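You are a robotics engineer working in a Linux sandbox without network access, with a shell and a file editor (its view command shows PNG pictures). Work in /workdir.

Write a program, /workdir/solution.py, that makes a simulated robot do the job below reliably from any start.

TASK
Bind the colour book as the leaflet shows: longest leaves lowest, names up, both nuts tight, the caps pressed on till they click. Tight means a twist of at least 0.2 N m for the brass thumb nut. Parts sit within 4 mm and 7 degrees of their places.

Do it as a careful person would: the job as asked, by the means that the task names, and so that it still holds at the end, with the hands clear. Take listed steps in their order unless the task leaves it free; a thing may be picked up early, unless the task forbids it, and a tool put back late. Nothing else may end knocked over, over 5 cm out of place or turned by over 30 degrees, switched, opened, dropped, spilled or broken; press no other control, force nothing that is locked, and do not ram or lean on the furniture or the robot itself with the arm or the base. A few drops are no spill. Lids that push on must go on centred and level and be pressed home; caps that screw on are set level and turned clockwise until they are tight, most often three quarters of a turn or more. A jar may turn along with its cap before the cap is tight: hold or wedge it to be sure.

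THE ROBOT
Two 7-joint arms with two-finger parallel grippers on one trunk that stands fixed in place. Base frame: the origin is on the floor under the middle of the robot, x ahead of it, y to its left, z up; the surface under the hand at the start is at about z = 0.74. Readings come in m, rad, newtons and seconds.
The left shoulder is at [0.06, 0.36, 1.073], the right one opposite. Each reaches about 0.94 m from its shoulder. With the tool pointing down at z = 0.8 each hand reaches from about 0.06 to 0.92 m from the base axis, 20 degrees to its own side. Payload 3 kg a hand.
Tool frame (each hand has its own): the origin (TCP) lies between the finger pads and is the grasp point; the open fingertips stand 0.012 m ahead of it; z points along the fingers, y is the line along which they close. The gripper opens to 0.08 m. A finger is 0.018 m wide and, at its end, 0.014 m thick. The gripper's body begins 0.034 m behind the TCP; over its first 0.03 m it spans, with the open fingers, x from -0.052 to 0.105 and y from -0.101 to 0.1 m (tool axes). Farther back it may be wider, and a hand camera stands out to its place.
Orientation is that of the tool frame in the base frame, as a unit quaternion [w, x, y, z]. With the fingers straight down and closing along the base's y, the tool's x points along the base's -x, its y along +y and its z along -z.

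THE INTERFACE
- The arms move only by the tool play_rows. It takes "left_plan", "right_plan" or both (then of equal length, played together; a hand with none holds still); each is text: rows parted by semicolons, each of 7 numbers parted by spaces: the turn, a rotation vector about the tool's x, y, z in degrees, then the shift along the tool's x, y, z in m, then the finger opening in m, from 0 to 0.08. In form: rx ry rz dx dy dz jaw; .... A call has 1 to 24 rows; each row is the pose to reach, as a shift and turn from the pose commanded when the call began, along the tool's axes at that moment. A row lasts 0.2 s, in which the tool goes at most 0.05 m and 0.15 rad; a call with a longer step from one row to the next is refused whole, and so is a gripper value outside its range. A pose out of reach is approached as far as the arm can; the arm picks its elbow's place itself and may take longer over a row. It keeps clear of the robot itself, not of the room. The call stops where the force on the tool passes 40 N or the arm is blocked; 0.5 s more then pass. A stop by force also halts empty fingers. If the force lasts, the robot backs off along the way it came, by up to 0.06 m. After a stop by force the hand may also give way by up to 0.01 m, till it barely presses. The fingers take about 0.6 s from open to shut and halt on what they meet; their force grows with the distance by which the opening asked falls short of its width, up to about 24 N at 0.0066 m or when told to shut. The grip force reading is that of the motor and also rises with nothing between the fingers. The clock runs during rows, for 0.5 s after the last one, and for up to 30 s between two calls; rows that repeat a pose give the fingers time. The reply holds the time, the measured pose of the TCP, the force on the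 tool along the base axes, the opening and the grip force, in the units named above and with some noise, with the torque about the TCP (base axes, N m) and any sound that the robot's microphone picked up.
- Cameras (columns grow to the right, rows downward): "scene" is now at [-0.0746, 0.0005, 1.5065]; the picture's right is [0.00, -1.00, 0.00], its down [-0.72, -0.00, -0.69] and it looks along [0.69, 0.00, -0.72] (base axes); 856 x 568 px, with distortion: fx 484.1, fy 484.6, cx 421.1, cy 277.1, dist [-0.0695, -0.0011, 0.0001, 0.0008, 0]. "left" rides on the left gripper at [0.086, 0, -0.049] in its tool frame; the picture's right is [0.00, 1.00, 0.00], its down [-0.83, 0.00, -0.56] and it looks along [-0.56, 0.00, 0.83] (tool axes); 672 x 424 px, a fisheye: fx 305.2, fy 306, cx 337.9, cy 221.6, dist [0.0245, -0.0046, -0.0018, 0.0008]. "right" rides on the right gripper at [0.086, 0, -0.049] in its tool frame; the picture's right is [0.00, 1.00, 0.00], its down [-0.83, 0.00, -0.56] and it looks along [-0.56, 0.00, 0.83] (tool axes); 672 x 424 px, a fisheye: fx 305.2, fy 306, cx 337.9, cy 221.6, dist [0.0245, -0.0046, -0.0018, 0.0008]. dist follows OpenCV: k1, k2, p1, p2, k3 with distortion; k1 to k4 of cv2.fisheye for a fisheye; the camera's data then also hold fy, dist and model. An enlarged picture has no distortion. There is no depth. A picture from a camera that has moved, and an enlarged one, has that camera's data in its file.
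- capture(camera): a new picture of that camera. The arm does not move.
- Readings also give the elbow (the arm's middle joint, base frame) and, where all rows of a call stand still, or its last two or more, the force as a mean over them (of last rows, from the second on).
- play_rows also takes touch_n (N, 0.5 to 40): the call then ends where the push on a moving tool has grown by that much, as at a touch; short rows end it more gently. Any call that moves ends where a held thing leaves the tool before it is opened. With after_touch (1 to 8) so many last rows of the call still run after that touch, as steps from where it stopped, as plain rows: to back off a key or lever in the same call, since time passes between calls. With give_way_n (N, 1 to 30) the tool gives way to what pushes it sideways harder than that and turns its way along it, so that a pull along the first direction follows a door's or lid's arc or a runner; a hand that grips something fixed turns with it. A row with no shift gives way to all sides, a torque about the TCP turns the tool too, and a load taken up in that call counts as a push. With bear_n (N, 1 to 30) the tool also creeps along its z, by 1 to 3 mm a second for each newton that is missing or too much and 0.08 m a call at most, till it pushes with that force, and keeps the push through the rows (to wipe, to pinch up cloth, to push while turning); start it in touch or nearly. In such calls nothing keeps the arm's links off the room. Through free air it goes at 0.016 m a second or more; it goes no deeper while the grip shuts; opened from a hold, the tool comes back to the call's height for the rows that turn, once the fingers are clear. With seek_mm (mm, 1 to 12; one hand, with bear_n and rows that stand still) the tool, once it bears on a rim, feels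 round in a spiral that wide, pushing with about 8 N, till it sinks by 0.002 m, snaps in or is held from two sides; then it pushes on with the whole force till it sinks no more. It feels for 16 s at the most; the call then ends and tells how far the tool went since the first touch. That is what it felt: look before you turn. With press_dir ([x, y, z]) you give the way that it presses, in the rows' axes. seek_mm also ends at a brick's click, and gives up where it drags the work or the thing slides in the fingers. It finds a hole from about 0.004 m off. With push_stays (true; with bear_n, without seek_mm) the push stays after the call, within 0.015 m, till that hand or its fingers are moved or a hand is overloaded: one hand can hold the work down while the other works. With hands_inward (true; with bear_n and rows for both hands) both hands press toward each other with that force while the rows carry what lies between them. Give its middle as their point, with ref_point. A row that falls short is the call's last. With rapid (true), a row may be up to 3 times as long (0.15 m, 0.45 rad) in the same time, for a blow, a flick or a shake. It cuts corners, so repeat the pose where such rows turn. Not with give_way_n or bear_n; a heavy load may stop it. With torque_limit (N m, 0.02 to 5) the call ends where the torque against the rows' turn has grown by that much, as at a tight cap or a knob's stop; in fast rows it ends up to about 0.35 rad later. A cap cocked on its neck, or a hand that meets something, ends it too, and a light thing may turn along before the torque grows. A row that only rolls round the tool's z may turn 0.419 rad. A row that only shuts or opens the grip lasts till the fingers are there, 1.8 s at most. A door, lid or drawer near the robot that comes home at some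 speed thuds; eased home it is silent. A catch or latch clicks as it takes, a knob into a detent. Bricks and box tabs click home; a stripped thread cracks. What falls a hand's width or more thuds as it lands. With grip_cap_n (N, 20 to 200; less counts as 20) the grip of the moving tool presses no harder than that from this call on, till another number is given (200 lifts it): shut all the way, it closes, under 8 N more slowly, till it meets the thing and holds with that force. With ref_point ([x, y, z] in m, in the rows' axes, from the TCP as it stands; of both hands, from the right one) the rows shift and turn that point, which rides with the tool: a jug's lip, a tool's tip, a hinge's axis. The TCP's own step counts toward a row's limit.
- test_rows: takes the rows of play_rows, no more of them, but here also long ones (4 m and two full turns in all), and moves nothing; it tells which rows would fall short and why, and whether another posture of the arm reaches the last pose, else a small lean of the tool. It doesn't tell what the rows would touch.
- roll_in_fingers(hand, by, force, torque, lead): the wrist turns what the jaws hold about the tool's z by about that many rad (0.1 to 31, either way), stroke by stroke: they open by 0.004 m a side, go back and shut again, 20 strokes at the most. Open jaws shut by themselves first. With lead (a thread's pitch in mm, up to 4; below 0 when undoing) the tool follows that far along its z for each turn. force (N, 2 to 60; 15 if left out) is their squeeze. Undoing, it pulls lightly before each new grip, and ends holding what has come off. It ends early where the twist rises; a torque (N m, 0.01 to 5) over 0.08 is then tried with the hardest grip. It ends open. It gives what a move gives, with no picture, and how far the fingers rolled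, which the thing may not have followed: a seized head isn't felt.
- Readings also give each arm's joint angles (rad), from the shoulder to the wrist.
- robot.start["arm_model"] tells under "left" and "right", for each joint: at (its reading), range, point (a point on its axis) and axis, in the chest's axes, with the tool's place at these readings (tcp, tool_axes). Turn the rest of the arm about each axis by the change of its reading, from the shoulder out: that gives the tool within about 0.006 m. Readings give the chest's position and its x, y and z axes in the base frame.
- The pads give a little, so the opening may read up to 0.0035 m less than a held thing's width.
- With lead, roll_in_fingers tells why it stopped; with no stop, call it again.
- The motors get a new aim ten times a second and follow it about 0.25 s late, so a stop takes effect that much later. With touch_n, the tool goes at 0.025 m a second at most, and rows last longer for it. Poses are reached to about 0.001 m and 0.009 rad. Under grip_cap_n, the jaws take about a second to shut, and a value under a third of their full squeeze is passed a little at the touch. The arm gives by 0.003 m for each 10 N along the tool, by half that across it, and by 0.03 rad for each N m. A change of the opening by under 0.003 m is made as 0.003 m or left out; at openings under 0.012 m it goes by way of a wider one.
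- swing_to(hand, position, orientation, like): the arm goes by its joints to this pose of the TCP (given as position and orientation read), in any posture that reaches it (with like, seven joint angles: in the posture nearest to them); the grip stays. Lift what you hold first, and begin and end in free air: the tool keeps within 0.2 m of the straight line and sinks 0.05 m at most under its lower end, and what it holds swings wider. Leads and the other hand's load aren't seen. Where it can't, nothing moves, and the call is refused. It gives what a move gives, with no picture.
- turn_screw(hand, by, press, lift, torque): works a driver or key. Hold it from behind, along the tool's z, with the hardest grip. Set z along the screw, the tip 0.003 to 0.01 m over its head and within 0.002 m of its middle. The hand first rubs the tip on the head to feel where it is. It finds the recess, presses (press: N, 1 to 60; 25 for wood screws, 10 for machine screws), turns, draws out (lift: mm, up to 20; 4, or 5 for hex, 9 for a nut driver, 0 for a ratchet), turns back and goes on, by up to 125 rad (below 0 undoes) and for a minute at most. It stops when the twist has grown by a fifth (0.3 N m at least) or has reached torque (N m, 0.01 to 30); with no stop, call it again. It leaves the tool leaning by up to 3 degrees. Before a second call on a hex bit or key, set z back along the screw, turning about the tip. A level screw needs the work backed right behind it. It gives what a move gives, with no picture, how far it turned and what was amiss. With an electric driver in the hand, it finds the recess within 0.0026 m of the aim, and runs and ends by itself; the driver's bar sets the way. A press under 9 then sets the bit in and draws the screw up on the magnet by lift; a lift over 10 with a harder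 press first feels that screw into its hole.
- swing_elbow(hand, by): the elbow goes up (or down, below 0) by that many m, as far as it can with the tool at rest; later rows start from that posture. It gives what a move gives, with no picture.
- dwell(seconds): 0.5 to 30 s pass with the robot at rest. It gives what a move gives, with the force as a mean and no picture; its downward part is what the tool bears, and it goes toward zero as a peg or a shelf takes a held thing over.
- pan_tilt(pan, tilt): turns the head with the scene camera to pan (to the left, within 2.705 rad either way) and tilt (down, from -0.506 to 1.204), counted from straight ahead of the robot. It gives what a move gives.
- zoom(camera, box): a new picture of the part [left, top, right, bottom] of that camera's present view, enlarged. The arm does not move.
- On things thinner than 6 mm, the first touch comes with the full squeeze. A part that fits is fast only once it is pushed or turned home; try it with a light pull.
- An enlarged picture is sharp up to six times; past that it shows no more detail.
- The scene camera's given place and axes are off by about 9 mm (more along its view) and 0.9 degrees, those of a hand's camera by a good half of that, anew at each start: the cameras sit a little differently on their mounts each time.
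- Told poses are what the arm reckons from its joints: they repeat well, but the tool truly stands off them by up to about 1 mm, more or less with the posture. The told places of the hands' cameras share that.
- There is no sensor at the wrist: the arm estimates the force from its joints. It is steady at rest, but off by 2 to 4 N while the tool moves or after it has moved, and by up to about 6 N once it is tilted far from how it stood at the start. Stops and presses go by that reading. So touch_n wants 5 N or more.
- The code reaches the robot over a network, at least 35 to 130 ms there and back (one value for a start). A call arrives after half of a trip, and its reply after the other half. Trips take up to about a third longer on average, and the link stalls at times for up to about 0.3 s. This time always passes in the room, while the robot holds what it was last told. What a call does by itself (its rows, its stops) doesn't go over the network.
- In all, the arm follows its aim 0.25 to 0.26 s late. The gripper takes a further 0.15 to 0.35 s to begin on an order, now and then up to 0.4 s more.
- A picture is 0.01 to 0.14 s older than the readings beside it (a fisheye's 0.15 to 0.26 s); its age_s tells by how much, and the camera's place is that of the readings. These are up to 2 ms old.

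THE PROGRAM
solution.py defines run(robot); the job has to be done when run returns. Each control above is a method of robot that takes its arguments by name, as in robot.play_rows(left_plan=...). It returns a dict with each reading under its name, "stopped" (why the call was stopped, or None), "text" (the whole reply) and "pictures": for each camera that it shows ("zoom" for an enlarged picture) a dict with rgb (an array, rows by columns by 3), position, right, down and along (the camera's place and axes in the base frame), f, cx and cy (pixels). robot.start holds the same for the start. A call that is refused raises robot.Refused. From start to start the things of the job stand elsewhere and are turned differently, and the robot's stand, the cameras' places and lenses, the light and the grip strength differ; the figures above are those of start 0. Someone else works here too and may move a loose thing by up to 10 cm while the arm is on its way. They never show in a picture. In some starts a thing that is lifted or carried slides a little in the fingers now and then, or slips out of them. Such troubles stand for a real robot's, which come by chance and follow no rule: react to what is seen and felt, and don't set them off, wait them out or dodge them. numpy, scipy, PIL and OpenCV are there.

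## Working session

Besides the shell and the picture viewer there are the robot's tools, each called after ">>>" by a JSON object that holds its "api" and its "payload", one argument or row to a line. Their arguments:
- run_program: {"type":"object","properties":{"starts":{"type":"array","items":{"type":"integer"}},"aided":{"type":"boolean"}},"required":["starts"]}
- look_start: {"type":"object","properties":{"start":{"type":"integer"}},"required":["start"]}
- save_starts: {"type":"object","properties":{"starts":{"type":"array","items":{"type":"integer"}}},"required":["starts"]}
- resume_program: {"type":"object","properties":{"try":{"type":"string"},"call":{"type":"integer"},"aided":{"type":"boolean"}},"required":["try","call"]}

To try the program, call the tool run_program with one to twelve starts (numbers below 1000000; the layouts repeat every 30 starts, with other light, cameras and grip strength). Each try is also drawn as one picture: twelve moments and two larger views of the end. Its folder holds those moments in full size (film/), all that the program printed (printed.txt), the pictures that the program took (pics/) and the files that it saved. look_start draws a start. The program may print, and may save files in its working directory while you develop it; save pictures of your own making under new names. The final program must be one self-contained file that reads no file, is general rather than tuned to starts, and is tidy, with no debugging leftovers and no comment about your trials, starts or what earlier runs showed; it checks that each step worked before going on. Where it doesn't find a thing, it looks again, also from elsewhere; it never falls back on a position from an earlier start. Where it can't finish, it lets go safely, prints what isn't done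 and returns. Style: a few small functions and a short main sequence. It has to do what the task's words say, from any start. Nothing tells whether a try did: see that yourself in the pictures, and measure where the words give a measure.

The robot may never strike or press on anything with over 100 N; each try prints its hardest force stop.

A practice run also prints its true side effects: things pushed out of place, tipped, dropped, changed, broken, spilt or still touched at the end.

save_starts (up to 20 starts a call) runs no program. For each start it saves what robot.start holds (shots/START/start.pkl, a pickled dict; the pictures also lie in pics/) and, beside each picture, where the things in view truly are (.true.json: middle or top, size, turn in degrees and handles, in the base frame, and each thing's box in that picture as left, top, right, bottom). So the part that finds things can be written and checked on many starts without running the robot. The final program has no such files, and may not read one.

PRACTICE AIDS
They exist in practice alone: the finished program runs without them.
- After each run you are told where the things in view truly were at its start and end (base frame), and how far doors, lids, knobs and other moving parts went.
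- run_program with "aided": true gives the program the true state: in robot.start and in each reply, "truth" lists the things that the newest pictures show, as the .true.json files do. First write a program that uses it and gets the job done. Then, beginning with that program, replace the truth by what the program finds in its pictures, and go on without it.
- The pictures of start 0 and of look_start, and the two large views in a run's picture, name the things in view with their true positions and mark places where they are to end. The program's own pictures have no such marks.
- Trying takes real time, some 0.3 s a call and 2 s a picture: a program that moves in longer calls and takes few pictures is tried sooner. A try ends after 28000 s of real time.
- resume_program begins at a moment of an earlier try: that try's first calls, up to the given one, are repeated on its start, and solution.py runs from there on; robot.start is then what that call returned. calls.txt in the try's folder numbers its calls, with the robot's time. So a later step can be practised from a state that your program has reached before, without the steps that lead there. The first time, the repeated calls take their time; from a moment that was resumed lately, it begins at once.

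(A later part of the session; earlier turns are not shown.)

```bash
cd /workdir && ls && wc -l src/*.py
```

```text
__pycache__
dev
pics
runs
shots
solution.py
src
start0
tools
  193 src/a_core.py
  297 src/b_plates.py
  259 src/c_arm.py
  171 src/d_survey.py
  238 src/e_stack.py
  211 src/f_small.py
  331 src/g_mount.py
   84 src/h_bench.py
   12 src/i_main.py
 1796 total
```

```bash
cd /workdir && cat src/a_core.py src/b_plates.py
```

```text
"""Bind the colour book: stack the leaves on their posts, lay the bar, tighten the nuts, cap the posts.

Lengths are in metres and angles in degrees. A frame is a 4 x 4 matrix in the robot's base frame.
A hand's attitude is a yaw (where its camera side points) and a lean (camera side up when positive).
"""
import itertools
from collections import Counter
from dataclasses import dataclass

import cv2
import numpy as np
from scipy import ndimage
from scipy.optimize import least_squares
from scipy.spatial.transform import Rotation
import pickle, time  #DBG
LOG = open('log.txt', 'a')  #DBG
SHOTS = [0]  #DBG
np.set_printoptions(precision=4, suppress=True, linewidth=200)  #DBG
def log(*a): print(*a, file=LOG); LOG.flush()  #DBG

# Heights of the work place.
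TABLE = 0.740
MAT = TABLE + 0.0085
LEAF_REST = MAT + 0.013
BOARD = MAT + 0.012
PLAIN_TIP = BOARD + 0.0545
THREAD_TIP = BOARD + 0.0565

# How far behind the posts the leaflet stands, and how far a leaf's head reaches beyond its first rest.
LEAFLET, FIRST_REST = 0.15, 0.0285

# Sizes of the parts.
LENGTHS = (0.156, 0.141, 0.126, 0.111, 0.096, 0.081, 0.066)
LEAF_WIDTH, LEAF_THICK, LEAF_HEAD = 0.0454, 0.005, 0.014
BAR_LENGTH, BAR_WIDTH, BAR_THICK = 0.132, 0.024, 0.007
PITCH, HOLE_RADIUS, POST_RADIUS = 0.024, 0.0038, 0.003
BOARD_OUTLINE = ([-0.152, -0.075], [0.026, 0.075])
BAR_SEAT = BOARD + len(LENGTHS) * LEAF_THICK + BAR_THICK

UP = np.array([0.0, 0.0, 1.0])
FINGERS_DOWN = np.diag([1.0, -1.0, -1.0, 1.0])


class Trouble(Exception):
    """A step did not work out."""


# ---------------------------------------------------------------- geometry

def frame(position, yaw=0.0, pitch=0.0, roll=0.0):
    T = np.eye(4)
    T[:3, :3] = Rotation.from_euler("ZXY", [yaw, roll, pitch], degrees=True).as_matrix()
    T[:3, 3] = position
    return T


def nudged(T, step):
    """The frame turned about its origin by step[:3] (rad) and shifted by step[3:], in its own axes."""
    D = np.eye(4)
    D[:3, :3] = Rotation.from_rotvec(step[:3]).as_matrix()
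    D[:3, 3] = step[3:6]
    return T @ D


def step_between(A, B):
    """The turn and shift, in A's axes, that make B of A."""
    D = np.linalg.inv(A) @ B
    return np.r_[Rotation.from_matrix(D[:3, :3]).as_rotvec(), D[:3, 3]]


def carry(T, points):
    return np.asarray(points, float) @ T[:3, :3].T + T[:3, 3]


def heading(vector):
    return float(np.degrees(np.arctan2(vector[1], vector[0])))


def direction(yaw):
    return frame([0, 0, 0], yaw)[:3, 0]


def tilt_of(axis):
    return float(np.degrees(np.arccos(np.clip(axis[2], -1, 1))))


def wrap(angle, centre=0.0):
    return (angle - centre + 180) % 360 - 180 + centre


def unit(vectors):
    return vectors / (np.linalg.norm(vectors, axis=-1, keepdims=True) + 1e-9)


def spokes(count):
    a = np.linspace(0, 2 * np.pi, count, endpoint=False)
    return np.stack([np.cos(a), np.sin(a), np.zeros(count)], 1)


@dataclass
class Pose:
    """Where a hand is to be; roll is the slope of the line along which its fingers close."""
    position: np.ndarray
    yaw: float
    lean: float
    roll: float = 0.0

    @property
    def angles(self):
        return np.array([self.yaw, self.lean, self.roll])

    @property
    def matrix(self):
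        return frame(self.position, self.yaw, -self.lean, self.roll) @ FINGERS_DOWN

    def shifted(self, step):
        return Pose(self.position + step, *self.angles)

    def at_height(self, z):
        return self.shifted((z - self.position[2]) * UP)

    def towards(self, other, share):
        return Pose(self.position + share * (other.position - self.position),
                    *self.angles + share * (other.angles - self.angles))


def pose_putting(point, place, *angles):
    """The pose that brings a point of the tool frame to a place."""
    return Pose(place - carry(Pose(np.zeros(3), *angles).matrix, point), *angles)


# ---------------------------------------------------------------- pictures

def camera_frame(picture):
    T = np.eye(4)
    T[:3, :3] = Rotation.from_matrix(np.array([picture[k] for k in ("right", "down", "along")]).T).as_matrix()
    T[:3, 3] = picture["position"]
    return T


class View:
    """A picture and the camera that took it; `fix` corrects the camera's seat on its mount."""

    def __init__(self, picture, fix=np.zeros(6), tool=None, opening=0.0):
        self.picture, self.tool, self.opening = picture, tool, opening
        self.told = camera_frame(picture)
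        self.T = nudged(self.told, fix)
        self.light = None

    def project(self, points, camera=None):
        T, lens = self.T if camera is None else camera, self.picture
        X = (np.asarray(points) - T[:3, 3]) @ T[:3, :3]
        xy = X[..., :2] / np.maximum(X[..., 2:], 1e-4)
        if lens.get("model") == "fisheye":
            r = np.linalg.norm(xy, axis=-1, keepdims=True) + 1e-9
            angle = np.arctan(r)
            xy = xy / r * angle * np.polyval([*lens["dist"][::-1], 1], angle ** 2)
        return xy * [lens["f"], lens.get("fy", lens["f"])] + [lens["cx"], lens["cy"]]

    def sees(self, points, margin=3):
        uv, size = self.project(points), np.array(self.picture["rgb"].shape[1::-1])
        return np.all((uv > margin) & (uv < size - 1 - margin), axis=-1) & ~self.behind_fingers(points)

    def behind_fingers(self, points):
        """Whether the lines of sight to these points pass through the fingers or the hand."""
        if self.tool is None:
            return np.zeros(np.shape(points)[:-1], bool)
        eye, points = (carry(np.linalg.inv(self.tool), p) for p in (self.T[:3, 3], points))
        hidden = False
        for x in (-0.010, 0.0, 0.010):
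            share = (x - eye[0]) / (points[..., 0] - eye[0] - 1e-9)
            hit = eye + share[..., None] * (points - eye)
            side = np.abs(hit[..., 1]) - self.opening / 2
            finger = (side > -0.0015) & (side < 0.016 + np.maximum(-hit[..., 2], 0)) & (hit[..., 2] < 0.0135)
            hidden = hidden | ((share > 0) & (share < 1.1) & (finger | (hit[..., 2] < -0.03)))
        return hidden

    def colours(self, points):
        """Logarithmic colours at a sheet of points, so that differences are ratios of light."""
        if self.light is None:
            self.light = np.log(self.picture["rgb"].astype(np.float32) + 12)
        uv = np.clip(self.project(points), -9, 9999).astype(np.float32)
        return cv2.remap(self.light, uv[..., 0], uv[..., 1], cv2.INTER_LINEAR, borderMode=cv2.BORDER_REPLICATE)

    def from_above(self, z, reach, step):
        """The level plane at height z round the camera: its points and their colours."""
        ticks = np.arange(-reach, reach, step)
        x, y = np.meshgrid(self.T[0, 3] + ticks, self.T[1, 3] + ticks, indexing="ij")
        points = np.stack([x, y, np.full_like(x, z)], -1)
        return points, self.colours(points)

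    def pixel_size(self, point):
        return np.linalg.norm(point - self.T[:3, 3]) / self.picture["f"]


# ---------------------------------------------------------------- finding flat parts and posts

LYING = (0.004, 0.004, 0.05, 0.002, 0.002, 0.001)
LOOSE = (0.1, 0.1, 0.1, 0.004, 0.004, 0.004)
HELD = (0.01, 0.05, 0.02, 0.004, 0.002, 0.003)


def ring(centre, radius, count=32):
    """Edge points of a hole or post, with directions leading off the plain surface round it."""
    return np.hstack([centre + radius * spokes(count), -spokes(count)])


def straight(start, end, outward):
    count = int(np.linalg.norm(np.subtract(end, start)) / 0.002)
    return np.hstack([np.linspace(start, end, count + 4)[2:-2], np.tile(outward, (count, 1))])


def sheet(T, low, high):
    """Points that cover a rectangle in a frame's level plane."""
    x, y = np.meshgrid(*(np.linspace(a, b, int((b - a) / 0.007) + 2) for a, b in zip(low[:2], high[:2])))
    return carry(T, np.stack([x, y, 0 * x], -1).reshape(-1, 3))


@dataclass(eq=False)
class Plate:
    """A leaf or the bar. Its frame lies in its top face amid its holes; a leaf reaches out along -x.

    Its rest is the frame that it had at first; its seat, once it is on its posts, its frame in the board's."""
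    length: float
    T: np.ndarray
    redness: float = 0.0
    fit: float = 0.0
    name_up: bool = True
    rest: np.ndarray = None
    seat: np.ndarray = None

    @property
    def is_bar(self):
        return self.length == BAR_LENGTH

    @property
    def name(self):
        return "the bar" if self.is_bar else f"a leaf of {self.length * 1000:.0f} mm"

    @property
    def thick(self):
        return BAR_THICK if self.is_bar else LEAF_THICK

    @property
    def width(self):
        return BAR_WIDTH if self.is_bar else LEAF_WIDTH

    @property
    def gape(self):
        """How wide the fingers open for it; there is little room between the bar and the board."""
        return self.width + (0.006 if self.is_bar else 0.014)

    @property
    def holes(self):
        places = (-2, -1, 1, 2) if self.is_bar else (-0.5, 0.5)
        return np.array([[0, PITCH * k, 0] for k in places])

    @property
    def corners(self):
        front, back, side = ((BAR_WIDTH / 2, -BAR_WIDTH / 2, BAR_LENGTH / 2) if self.is_bar
                             else (LEAF_HEAD, LEAF_HEAD - self.length, LEAF_WIDTH / 2))
        return np.array([[front, -side, 0], [front, side, 0], [back, side, 0], [back, -side, 0]])

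    @property
    def middle(self):
        return carry(self.T, self.corners.mean(0))

    @property
    def top(self):
        """Points all over its top face."""
        return sheet(self.T, self.corners[3], self.corners[1])

    def lies_at(self, T, within):
        return np.abs(carry(self.T, self.corners) - carry(T, self.corners)).max() < within

    def edges(self, whole=False):
        """Its sides and holes; a leaf's far end, where the name is printed, is left out unless it is asked for."""
        c = self.corners
        sides = [straight(c[k], c[(k + 1) % 4], spokes(4)[k]) for k in range(4) if whole or self.is_bar or k != 2]
        ends = [sides[1][-10:], sides[3][:10]] if whole else []
        return sides + ends + [ring(hole, HOLE_RADIUS) for hole in self.holes]


def first_edges(view, points, directions, span):
    """Walk across each expected edge: how far off the first clear change of colour lies, and if there is one."""
    pixel = view.pixel_size(points.mean(0))
    steps = np.arange(-span - 3 * pixel, span + 3 * pixel, pixel / 2)
    lines = points[:, None] + directions[:, None] * steps[None, :, None]
    along = np.cross(directions, points - view.T[:3, 3])
    along *= pixel / np.linalg.norm(along, axis=1)[:, None]
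    colours = np.exp([view.colours(lines + k * along[:, None]) for k in (-2, -1, 0, 1, 2)]).mean(0)
    colours /= colours.mean(1, keepdims=True)
    slope = 2 * np.linalg.norm(ndimage.gaussian_filter1d(colours, 2.0, axis=1, order=1), axis=2)
    inner = slope[:, 1:-1]
    peaks = (inner >= slope[:, :-2]) & (inner > slope[:, 2:]) & (np.abs(steps[1:-1]) < span)
    peaks &= inner > np.maximum(0.3 * (inner * peaks).max(1, keepdims=True), 0.03)
    row, k = np.arange(len(points)), peaks.argmax(1) + 1
    before, top, after = slope[row, k - 1], slope[row, k], slope[row, k + 1]
    offsets = steps[k] + pixel / 4 * (before - after) / np.minimum(before - 2 * top + after, -1e-6)
    return offsets, peaks.any(1) & view.sees(points, 6)


def best_shift(view, edges, T, span, step, turn=0.0):
    """The frame shifted and turned in its own plane to where the picture has most contrast across these edges."""
    ticks = np.arange(-span, span + step / 2, step)
    shifts = np.array([(x, y, 0) for x in ticks for y in ticks])
    turns = int(np.radians(turn) * np.abs(edges[:, :2]).max() / step / 2 + 0.5)
    best = (0.0, T)
    for turned in (T @ frame([0, 0, 0], yaw) for yaw in np.linspace(-turn, turn, 2 * turns + 1) * bool(turns)):
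        inner, outer = (view.colours(carry(turned, shifts[:, None] + edges[:, :3] + k * step * edges[:, 3:]))
                        for k in (-1, 1))
        contrast = np.tanh(np.linalg.norm(inner - outer, axis=2) / 0.25).mean(1)
        if contrast.max() > best[0]:
            best = (contrast.max(), turned @ frame(shifts[contrast.argmax()]))
    log('contrast', round(best[0], 2))  #DBG
    return best[1]


def softened(misses, scale):
    """Misses for a least-squares fit in which the large ones count little."""
    return np.sign(misses) * scale * np.sqrt(np.log1p((misses / scale) ** 2))


def fit_edges(view, edges, T, freedom, spans=(0.003, 0.0015, 0.001), wall=0.0):
    """Move a frame till its edges lie on the picture's; `freedom` is the doubt in each turn (rad) and shift.

    Where the wall under an edge is in sight, the picture may have the edge anywhere on it.
    Returns the frame and, for each edge point, whether the picture has an edge there."""
    start, x, freedom = T, np.zeros(6), np.asarray(freedom)
    pixel = view.pixel_size(T[:3, 3])
    grain = max(pixel, 0.0004)
    for span in spans:
        points, directions = carry(T, edges[:, :3]), edges[:, 3:] @ T[:3, :3].T
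        offsets, found = first_edges(view, points, directions, max(span, 2.5 * pixel))
        seen = view.project(points + directions * offsets[:, None])
        run = view.project(points + 1e-4 * np.cross(T[:3, 2], directions)) - view.project(points)
        across = run[:, ::-1] * [-1, 1] / (np.linalg.norm(run, axis=1)[:, None] + 1e-9)
        walls = np.maximum(((view.project(points - wall * T[:3, 2]) - view.project(points)) * across).sum(1), 0)

        def misses(x):
            beyond = ((seen - view.project(carry(nudged(start, x * freedom), edges[:, :3]))) * across).sum(1)
            return (beyond - 0.9 * np.clip(beyond, 0, walls)) * pixel / grain

        scale, weight = max(0.7, span / grain / 8), np.sqrt(100 / len(edges))
        x = least_squares(lambda x: np.r_[weight * softened(misses(x)[found], scale), x], x, max_nfev=30).x
        T = nudged(start, x * freedom)
    return T, found & (np.abs(misses(x)) < 1.5)


def spots(view, z, reach, inner, outer):
    """Round spots in a level plane: its points, and each one's colour less that of twelve points round it."""
    points, colours = view.from_above(z, reach, 0.001)
    middle, smooth = cv2.GaussianBlur(colours, (0, 0), inner * 1000 / 2), cv2.GaussianBlur(colours, (0, 0), 0.6)
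    offsets = np.round(spokes(12)[:, :2] * outer * 1000).astype(int)
    return points, np.array([middle - np.roll(smooth, k, (0, 1)) for k in offsets])


def summits(points, strength, least):
    tops = (strength == ndimage.maximum_filter(strength, 9)) & (strength > least)
    return points[tops][np.argsort(-strength[tops])]


def find_holes(view, z, reach=0.3):
    points, contrast = spots(view, z, reach, 0.003, 0.006)
    strength = np.linalg.norm(contrast.mean(0), axis=2) - 2 * np.linalg.norm(contrast.std(0), axis=2)
    return summits(points, strength * view.sees(points), 0.12)[:120]


def hole_pairs(view, z=LEAF_REST, slack=0.003):
    """Frames amid two holes that are a pitch apart, with y along the pair."""
    return [frame((a + b) / 2, heading(b - a) + 90) for a, b in itertools.combinations(find_holes(view, z), 2)
            if abs(np.linalg.norm(a - b) - PITCH) < slack]


def fit_plate(view, plate, freedom, spans=(0.003, 0.0015, 0.001), doubt=0.0, whole=False):
    """The plate where the picture shows it, or None if one of its sides or holes in view is not there."""
    pieces = [piece[view.sees(carry(plate.T, piece[:, :3]), 8)] for piece in plate.edges(whole)]
    pieces = [piece for piece in pieces if len(piece) > 5]
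    if len(pieces) < (8 if whole else 5):
        return None
    T, good = fit_edges(view, np.vstack(pieces), plate.T, freedom, spans, plate.thick)
    shares = [part.mean() for part in np.split(good, np.cumsum([len(piece) for piece in pieces])[:-1])]
    plate.shares = np.round(shares, 2)  #DBG
    if min(shares) < 0.5 - doubt or np.mean(shares) < 0.8 - doubt:
        return None
    return Plate(plate.length, T, plate.redness, np.mean(shares))


def redness_of(view, leaf):
    """Red against green in a leaf, less that of the ground beside it, which takes the camera's cast out."""
    x = np.linspace(LEAF_HEAD - leaf.length + 0.025, -0.008, 15)[:, None]
    colours = view.colours(carry(leaf.T, np.stack(np.broadcast_arrays(x, [-0.01, 0.01, -0.036, 0.036], 0.0), -1)))
    redness = colours[..., 0] - colours[..., 1]
    return float(np.median(redness[:, :2]) - np.median(redness[:, 2:]))


def leaf_length(view, leaf):
    """Which length a leaf has, by how far its sides stand out; None if its end is not in sight."""
    reach = np.arange(0.005, LENGTHS[0] + 0.02, 0.001)
    across = np.array([-0.020, 0.020, -0.029, 0.029])
    strips = carry(leaf.T, np.stack(np.broadcast_arrays(LEAF_HEAD - reach[:, None], across, 0.0), -1))
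    colours = ndimage.gaussian_filter1d(view.colours(strips), 1.0, axis=0)
    contrast = np.linalg.norm(colours[:, :2] - colours[:, 2:], axis=2).mean(1)
    faint = ndimage.binary_opening(contrast < 0.45 * np.median(contrast[:55]), np.ones(6))
    end = 50 + faint[50:].argmax()
    length = min(LENGTHS, key=lambda length: abs(length - reach[end]))
    leaf.reach = reach[end]  #DBG
    return length if view.sees(strips[20:end + 6]).all() and abs(length - reach[end]) < 0.006 else None


def find_plates(view):
    """The leaves and the bar that lie on their rests in plain sight."""
    found = []
    for pair, turn in itertools.product(hole_pairs(view), (0, 180)):
        T = pair @ frame([0, 0, 0], turn)
        leaf = fit_plate(view, Plate(LENGTHS[-1], T), LYING)
        if leaf:
            leaf.length = leaf_length(view, leaf)
            plate = leaf.length and Plate(leaf.length, leaf.T, redness_of(view, leaf), leaf.fit)
        else:
            T = T @ frame([0, 1.5 * PITCH, 0.002]) @ frame([0, 0, 0], 180 * (T[0, 0] < 0))
            plate = fit_plate(view, Plate(BAR_LENGTH, T), LYING)
        if plate and all(np.linalg.norm(plate.T[:3, 3] - other.T[:3, 3]) > 0.006 for other in found):
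            found.append(plate)
    return found


def fit_askew(view, plate):
    """The whole plate in any slope that keeps it about where it is in the picture, found by chance steps; or None."""
    edges = np.vstack([piece[::len(piece) // 12 + 1] for piece in plate.edges(whole=True)])
    sight, chance = unit(plate.T[:3, 3] - view.T[:3, 3]), np.random.default_rng(0)
    turns, places = Rotation.from_matrix([plate.T[:3, :3]]), plate.T[None, :3, 3]
    for step, spread, kept in ((3, 1, 30), (2.5, 0.3, 20), (2, 0.15, 10), (1.5, 0.08, 5), (1, 0.04, 3), (1, 0.02, 1)):
        picks, noise = np.arange(1500) % len(places), spread * chance.normal(size=(1500, 7))
        noise[:len(places)] = 0
        turns = turns[picks] * Rotation.from_rotvec(noise[:, :3] * [0.4, 0.2, 0.04])
        places = places[picks] + 0.002 * noise[:, 3:6] + 0.015 * noise[:, 6:] * sight
        inner, outer = (view.colours((edges[:, :3] + k * step * edges[:, 3:]) @ turns.inv().as_matrix() + places[:, None])
                        for k in (-0.001, 0.001))
        odd = inner - np.median(inner, axis=1, keepdims=True)
        plain = np.exp(-np.linalg.norm(odd - 0.7 * odd.mean(2, keepdims=True), axis=2) / 0.25)
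        best = np.argsort(-(np.tanh(np.linalg.norm(inner - outer, axis=2) / 0.2) * plain).mean(1))[:kept]
        turns, places = turns[best], places[best]
    T = nudged(frame(places[0]), np.r_[turns[0].as_rotvec(), 0, 0, 0])
    return fit_plate(view, Plate(plate.length, T), LOOSE, (0.002, 0.001, 0.001), doubt=0.05, whole=True)


def shows_name(view, leaf):
    """Whether there is print near a leaf's far end."""
    end = LEAF_HEAD - leaf.length
    x, y = np.meshgrid(np.linspace(end + 0.004, end + 0.012, 12), np.linspace(-0.012, 0.012, 40))
    shade = view.colours(carry(leaf.T, np.stack([x, y, 0 * x], -1))).mean(2)
    leaf.print = np.abs(shade - cv2.GaussianBlur(shade, (0, 0), 4)).mean()  #DBG
    return np.abs(shade - cv2.GaussianBlur(shade, (0, 0), 4)).mean() > 0.05


POSTS = np.array([[0, PITCH * k, tip - BOARD] for k, tip in
                  ((2, THREAD_TIP), (1, PLAIN_TIP), (-1, PLAIN_TIP), (-2, THREAD_TIP))])


def find_board(view):
    """How well four bright tips stand in a row, and the board's frame: in its top face, x away from the robot."""
    points, contrast = spots(view, PLAIN_TIP, 0.25, 0.003, 0.007)
    bright = np.sort(contrast[..., 2], axis=0)[3] * view.sees(points)
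    bright = ndimage.maximum_filter(bright, 5)
    best = (0.0, None)
    for yaw in range(-40, 41, 2):
        offsets = np.round(carry(frame([0, 0, 0], yaw), POSTS)[:, :2] * 1000).astype(int)
        each = np.array([np.roll(bright, -k, (0, 1)) for k in offsets])
        score = (2 * each.min(0) + each.mean(0)) / 3
        if score.max() > best[0]:
            best = (score.max(), frame([*points.reshape(-1, 3)[score.argmax(), :2], BOARD], yaw))
    log('board', best[0])  #DBG
    return best


def fit_board(view, board, posts=POSTS, doubt=0.008):
    """The board's frame from a close picture of some of its posts' tips, or None if they are not there."""
    about = frame(posts.mean(0))
    edges = np.vstack([ring(post - drop * UP, radius, 24) for post in posts - about[:3, 3]
                       for drop, radius in ((0.0013, POST_RADIUS), (0, POST_RADIUS - 0.00115))])
    edges = edges[view.sees(carry(board @ about, edges[:, :3]), 12)]
    if len(edges) < 40 * min(len(posts), 2):
        return None
    several = len(posts) > 1
    T = best_shift(view, edges, board @ about, doubt, 0.0003, 600 * doubt * several)
    freedom = [1e-6, 1e-6, 0.02, 0.002, 0.002, 0.001] if several else [1e-6, 1e-6, 1e-6, 0.002, 0.002, 1e-6]
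    T, good = fit_edges(view, edges, T, freedom, (0.0007, 0.0005, 0.0005))
    log('fit_board', (T @ np.linalg.inv(about))[:3, 3], round(heading(T[:, 0]), 2), len(edges), good.mean().round(2))  #DBG
    return T @ np.linalg.inv(about) if good.mean() > 0.75 else None
```

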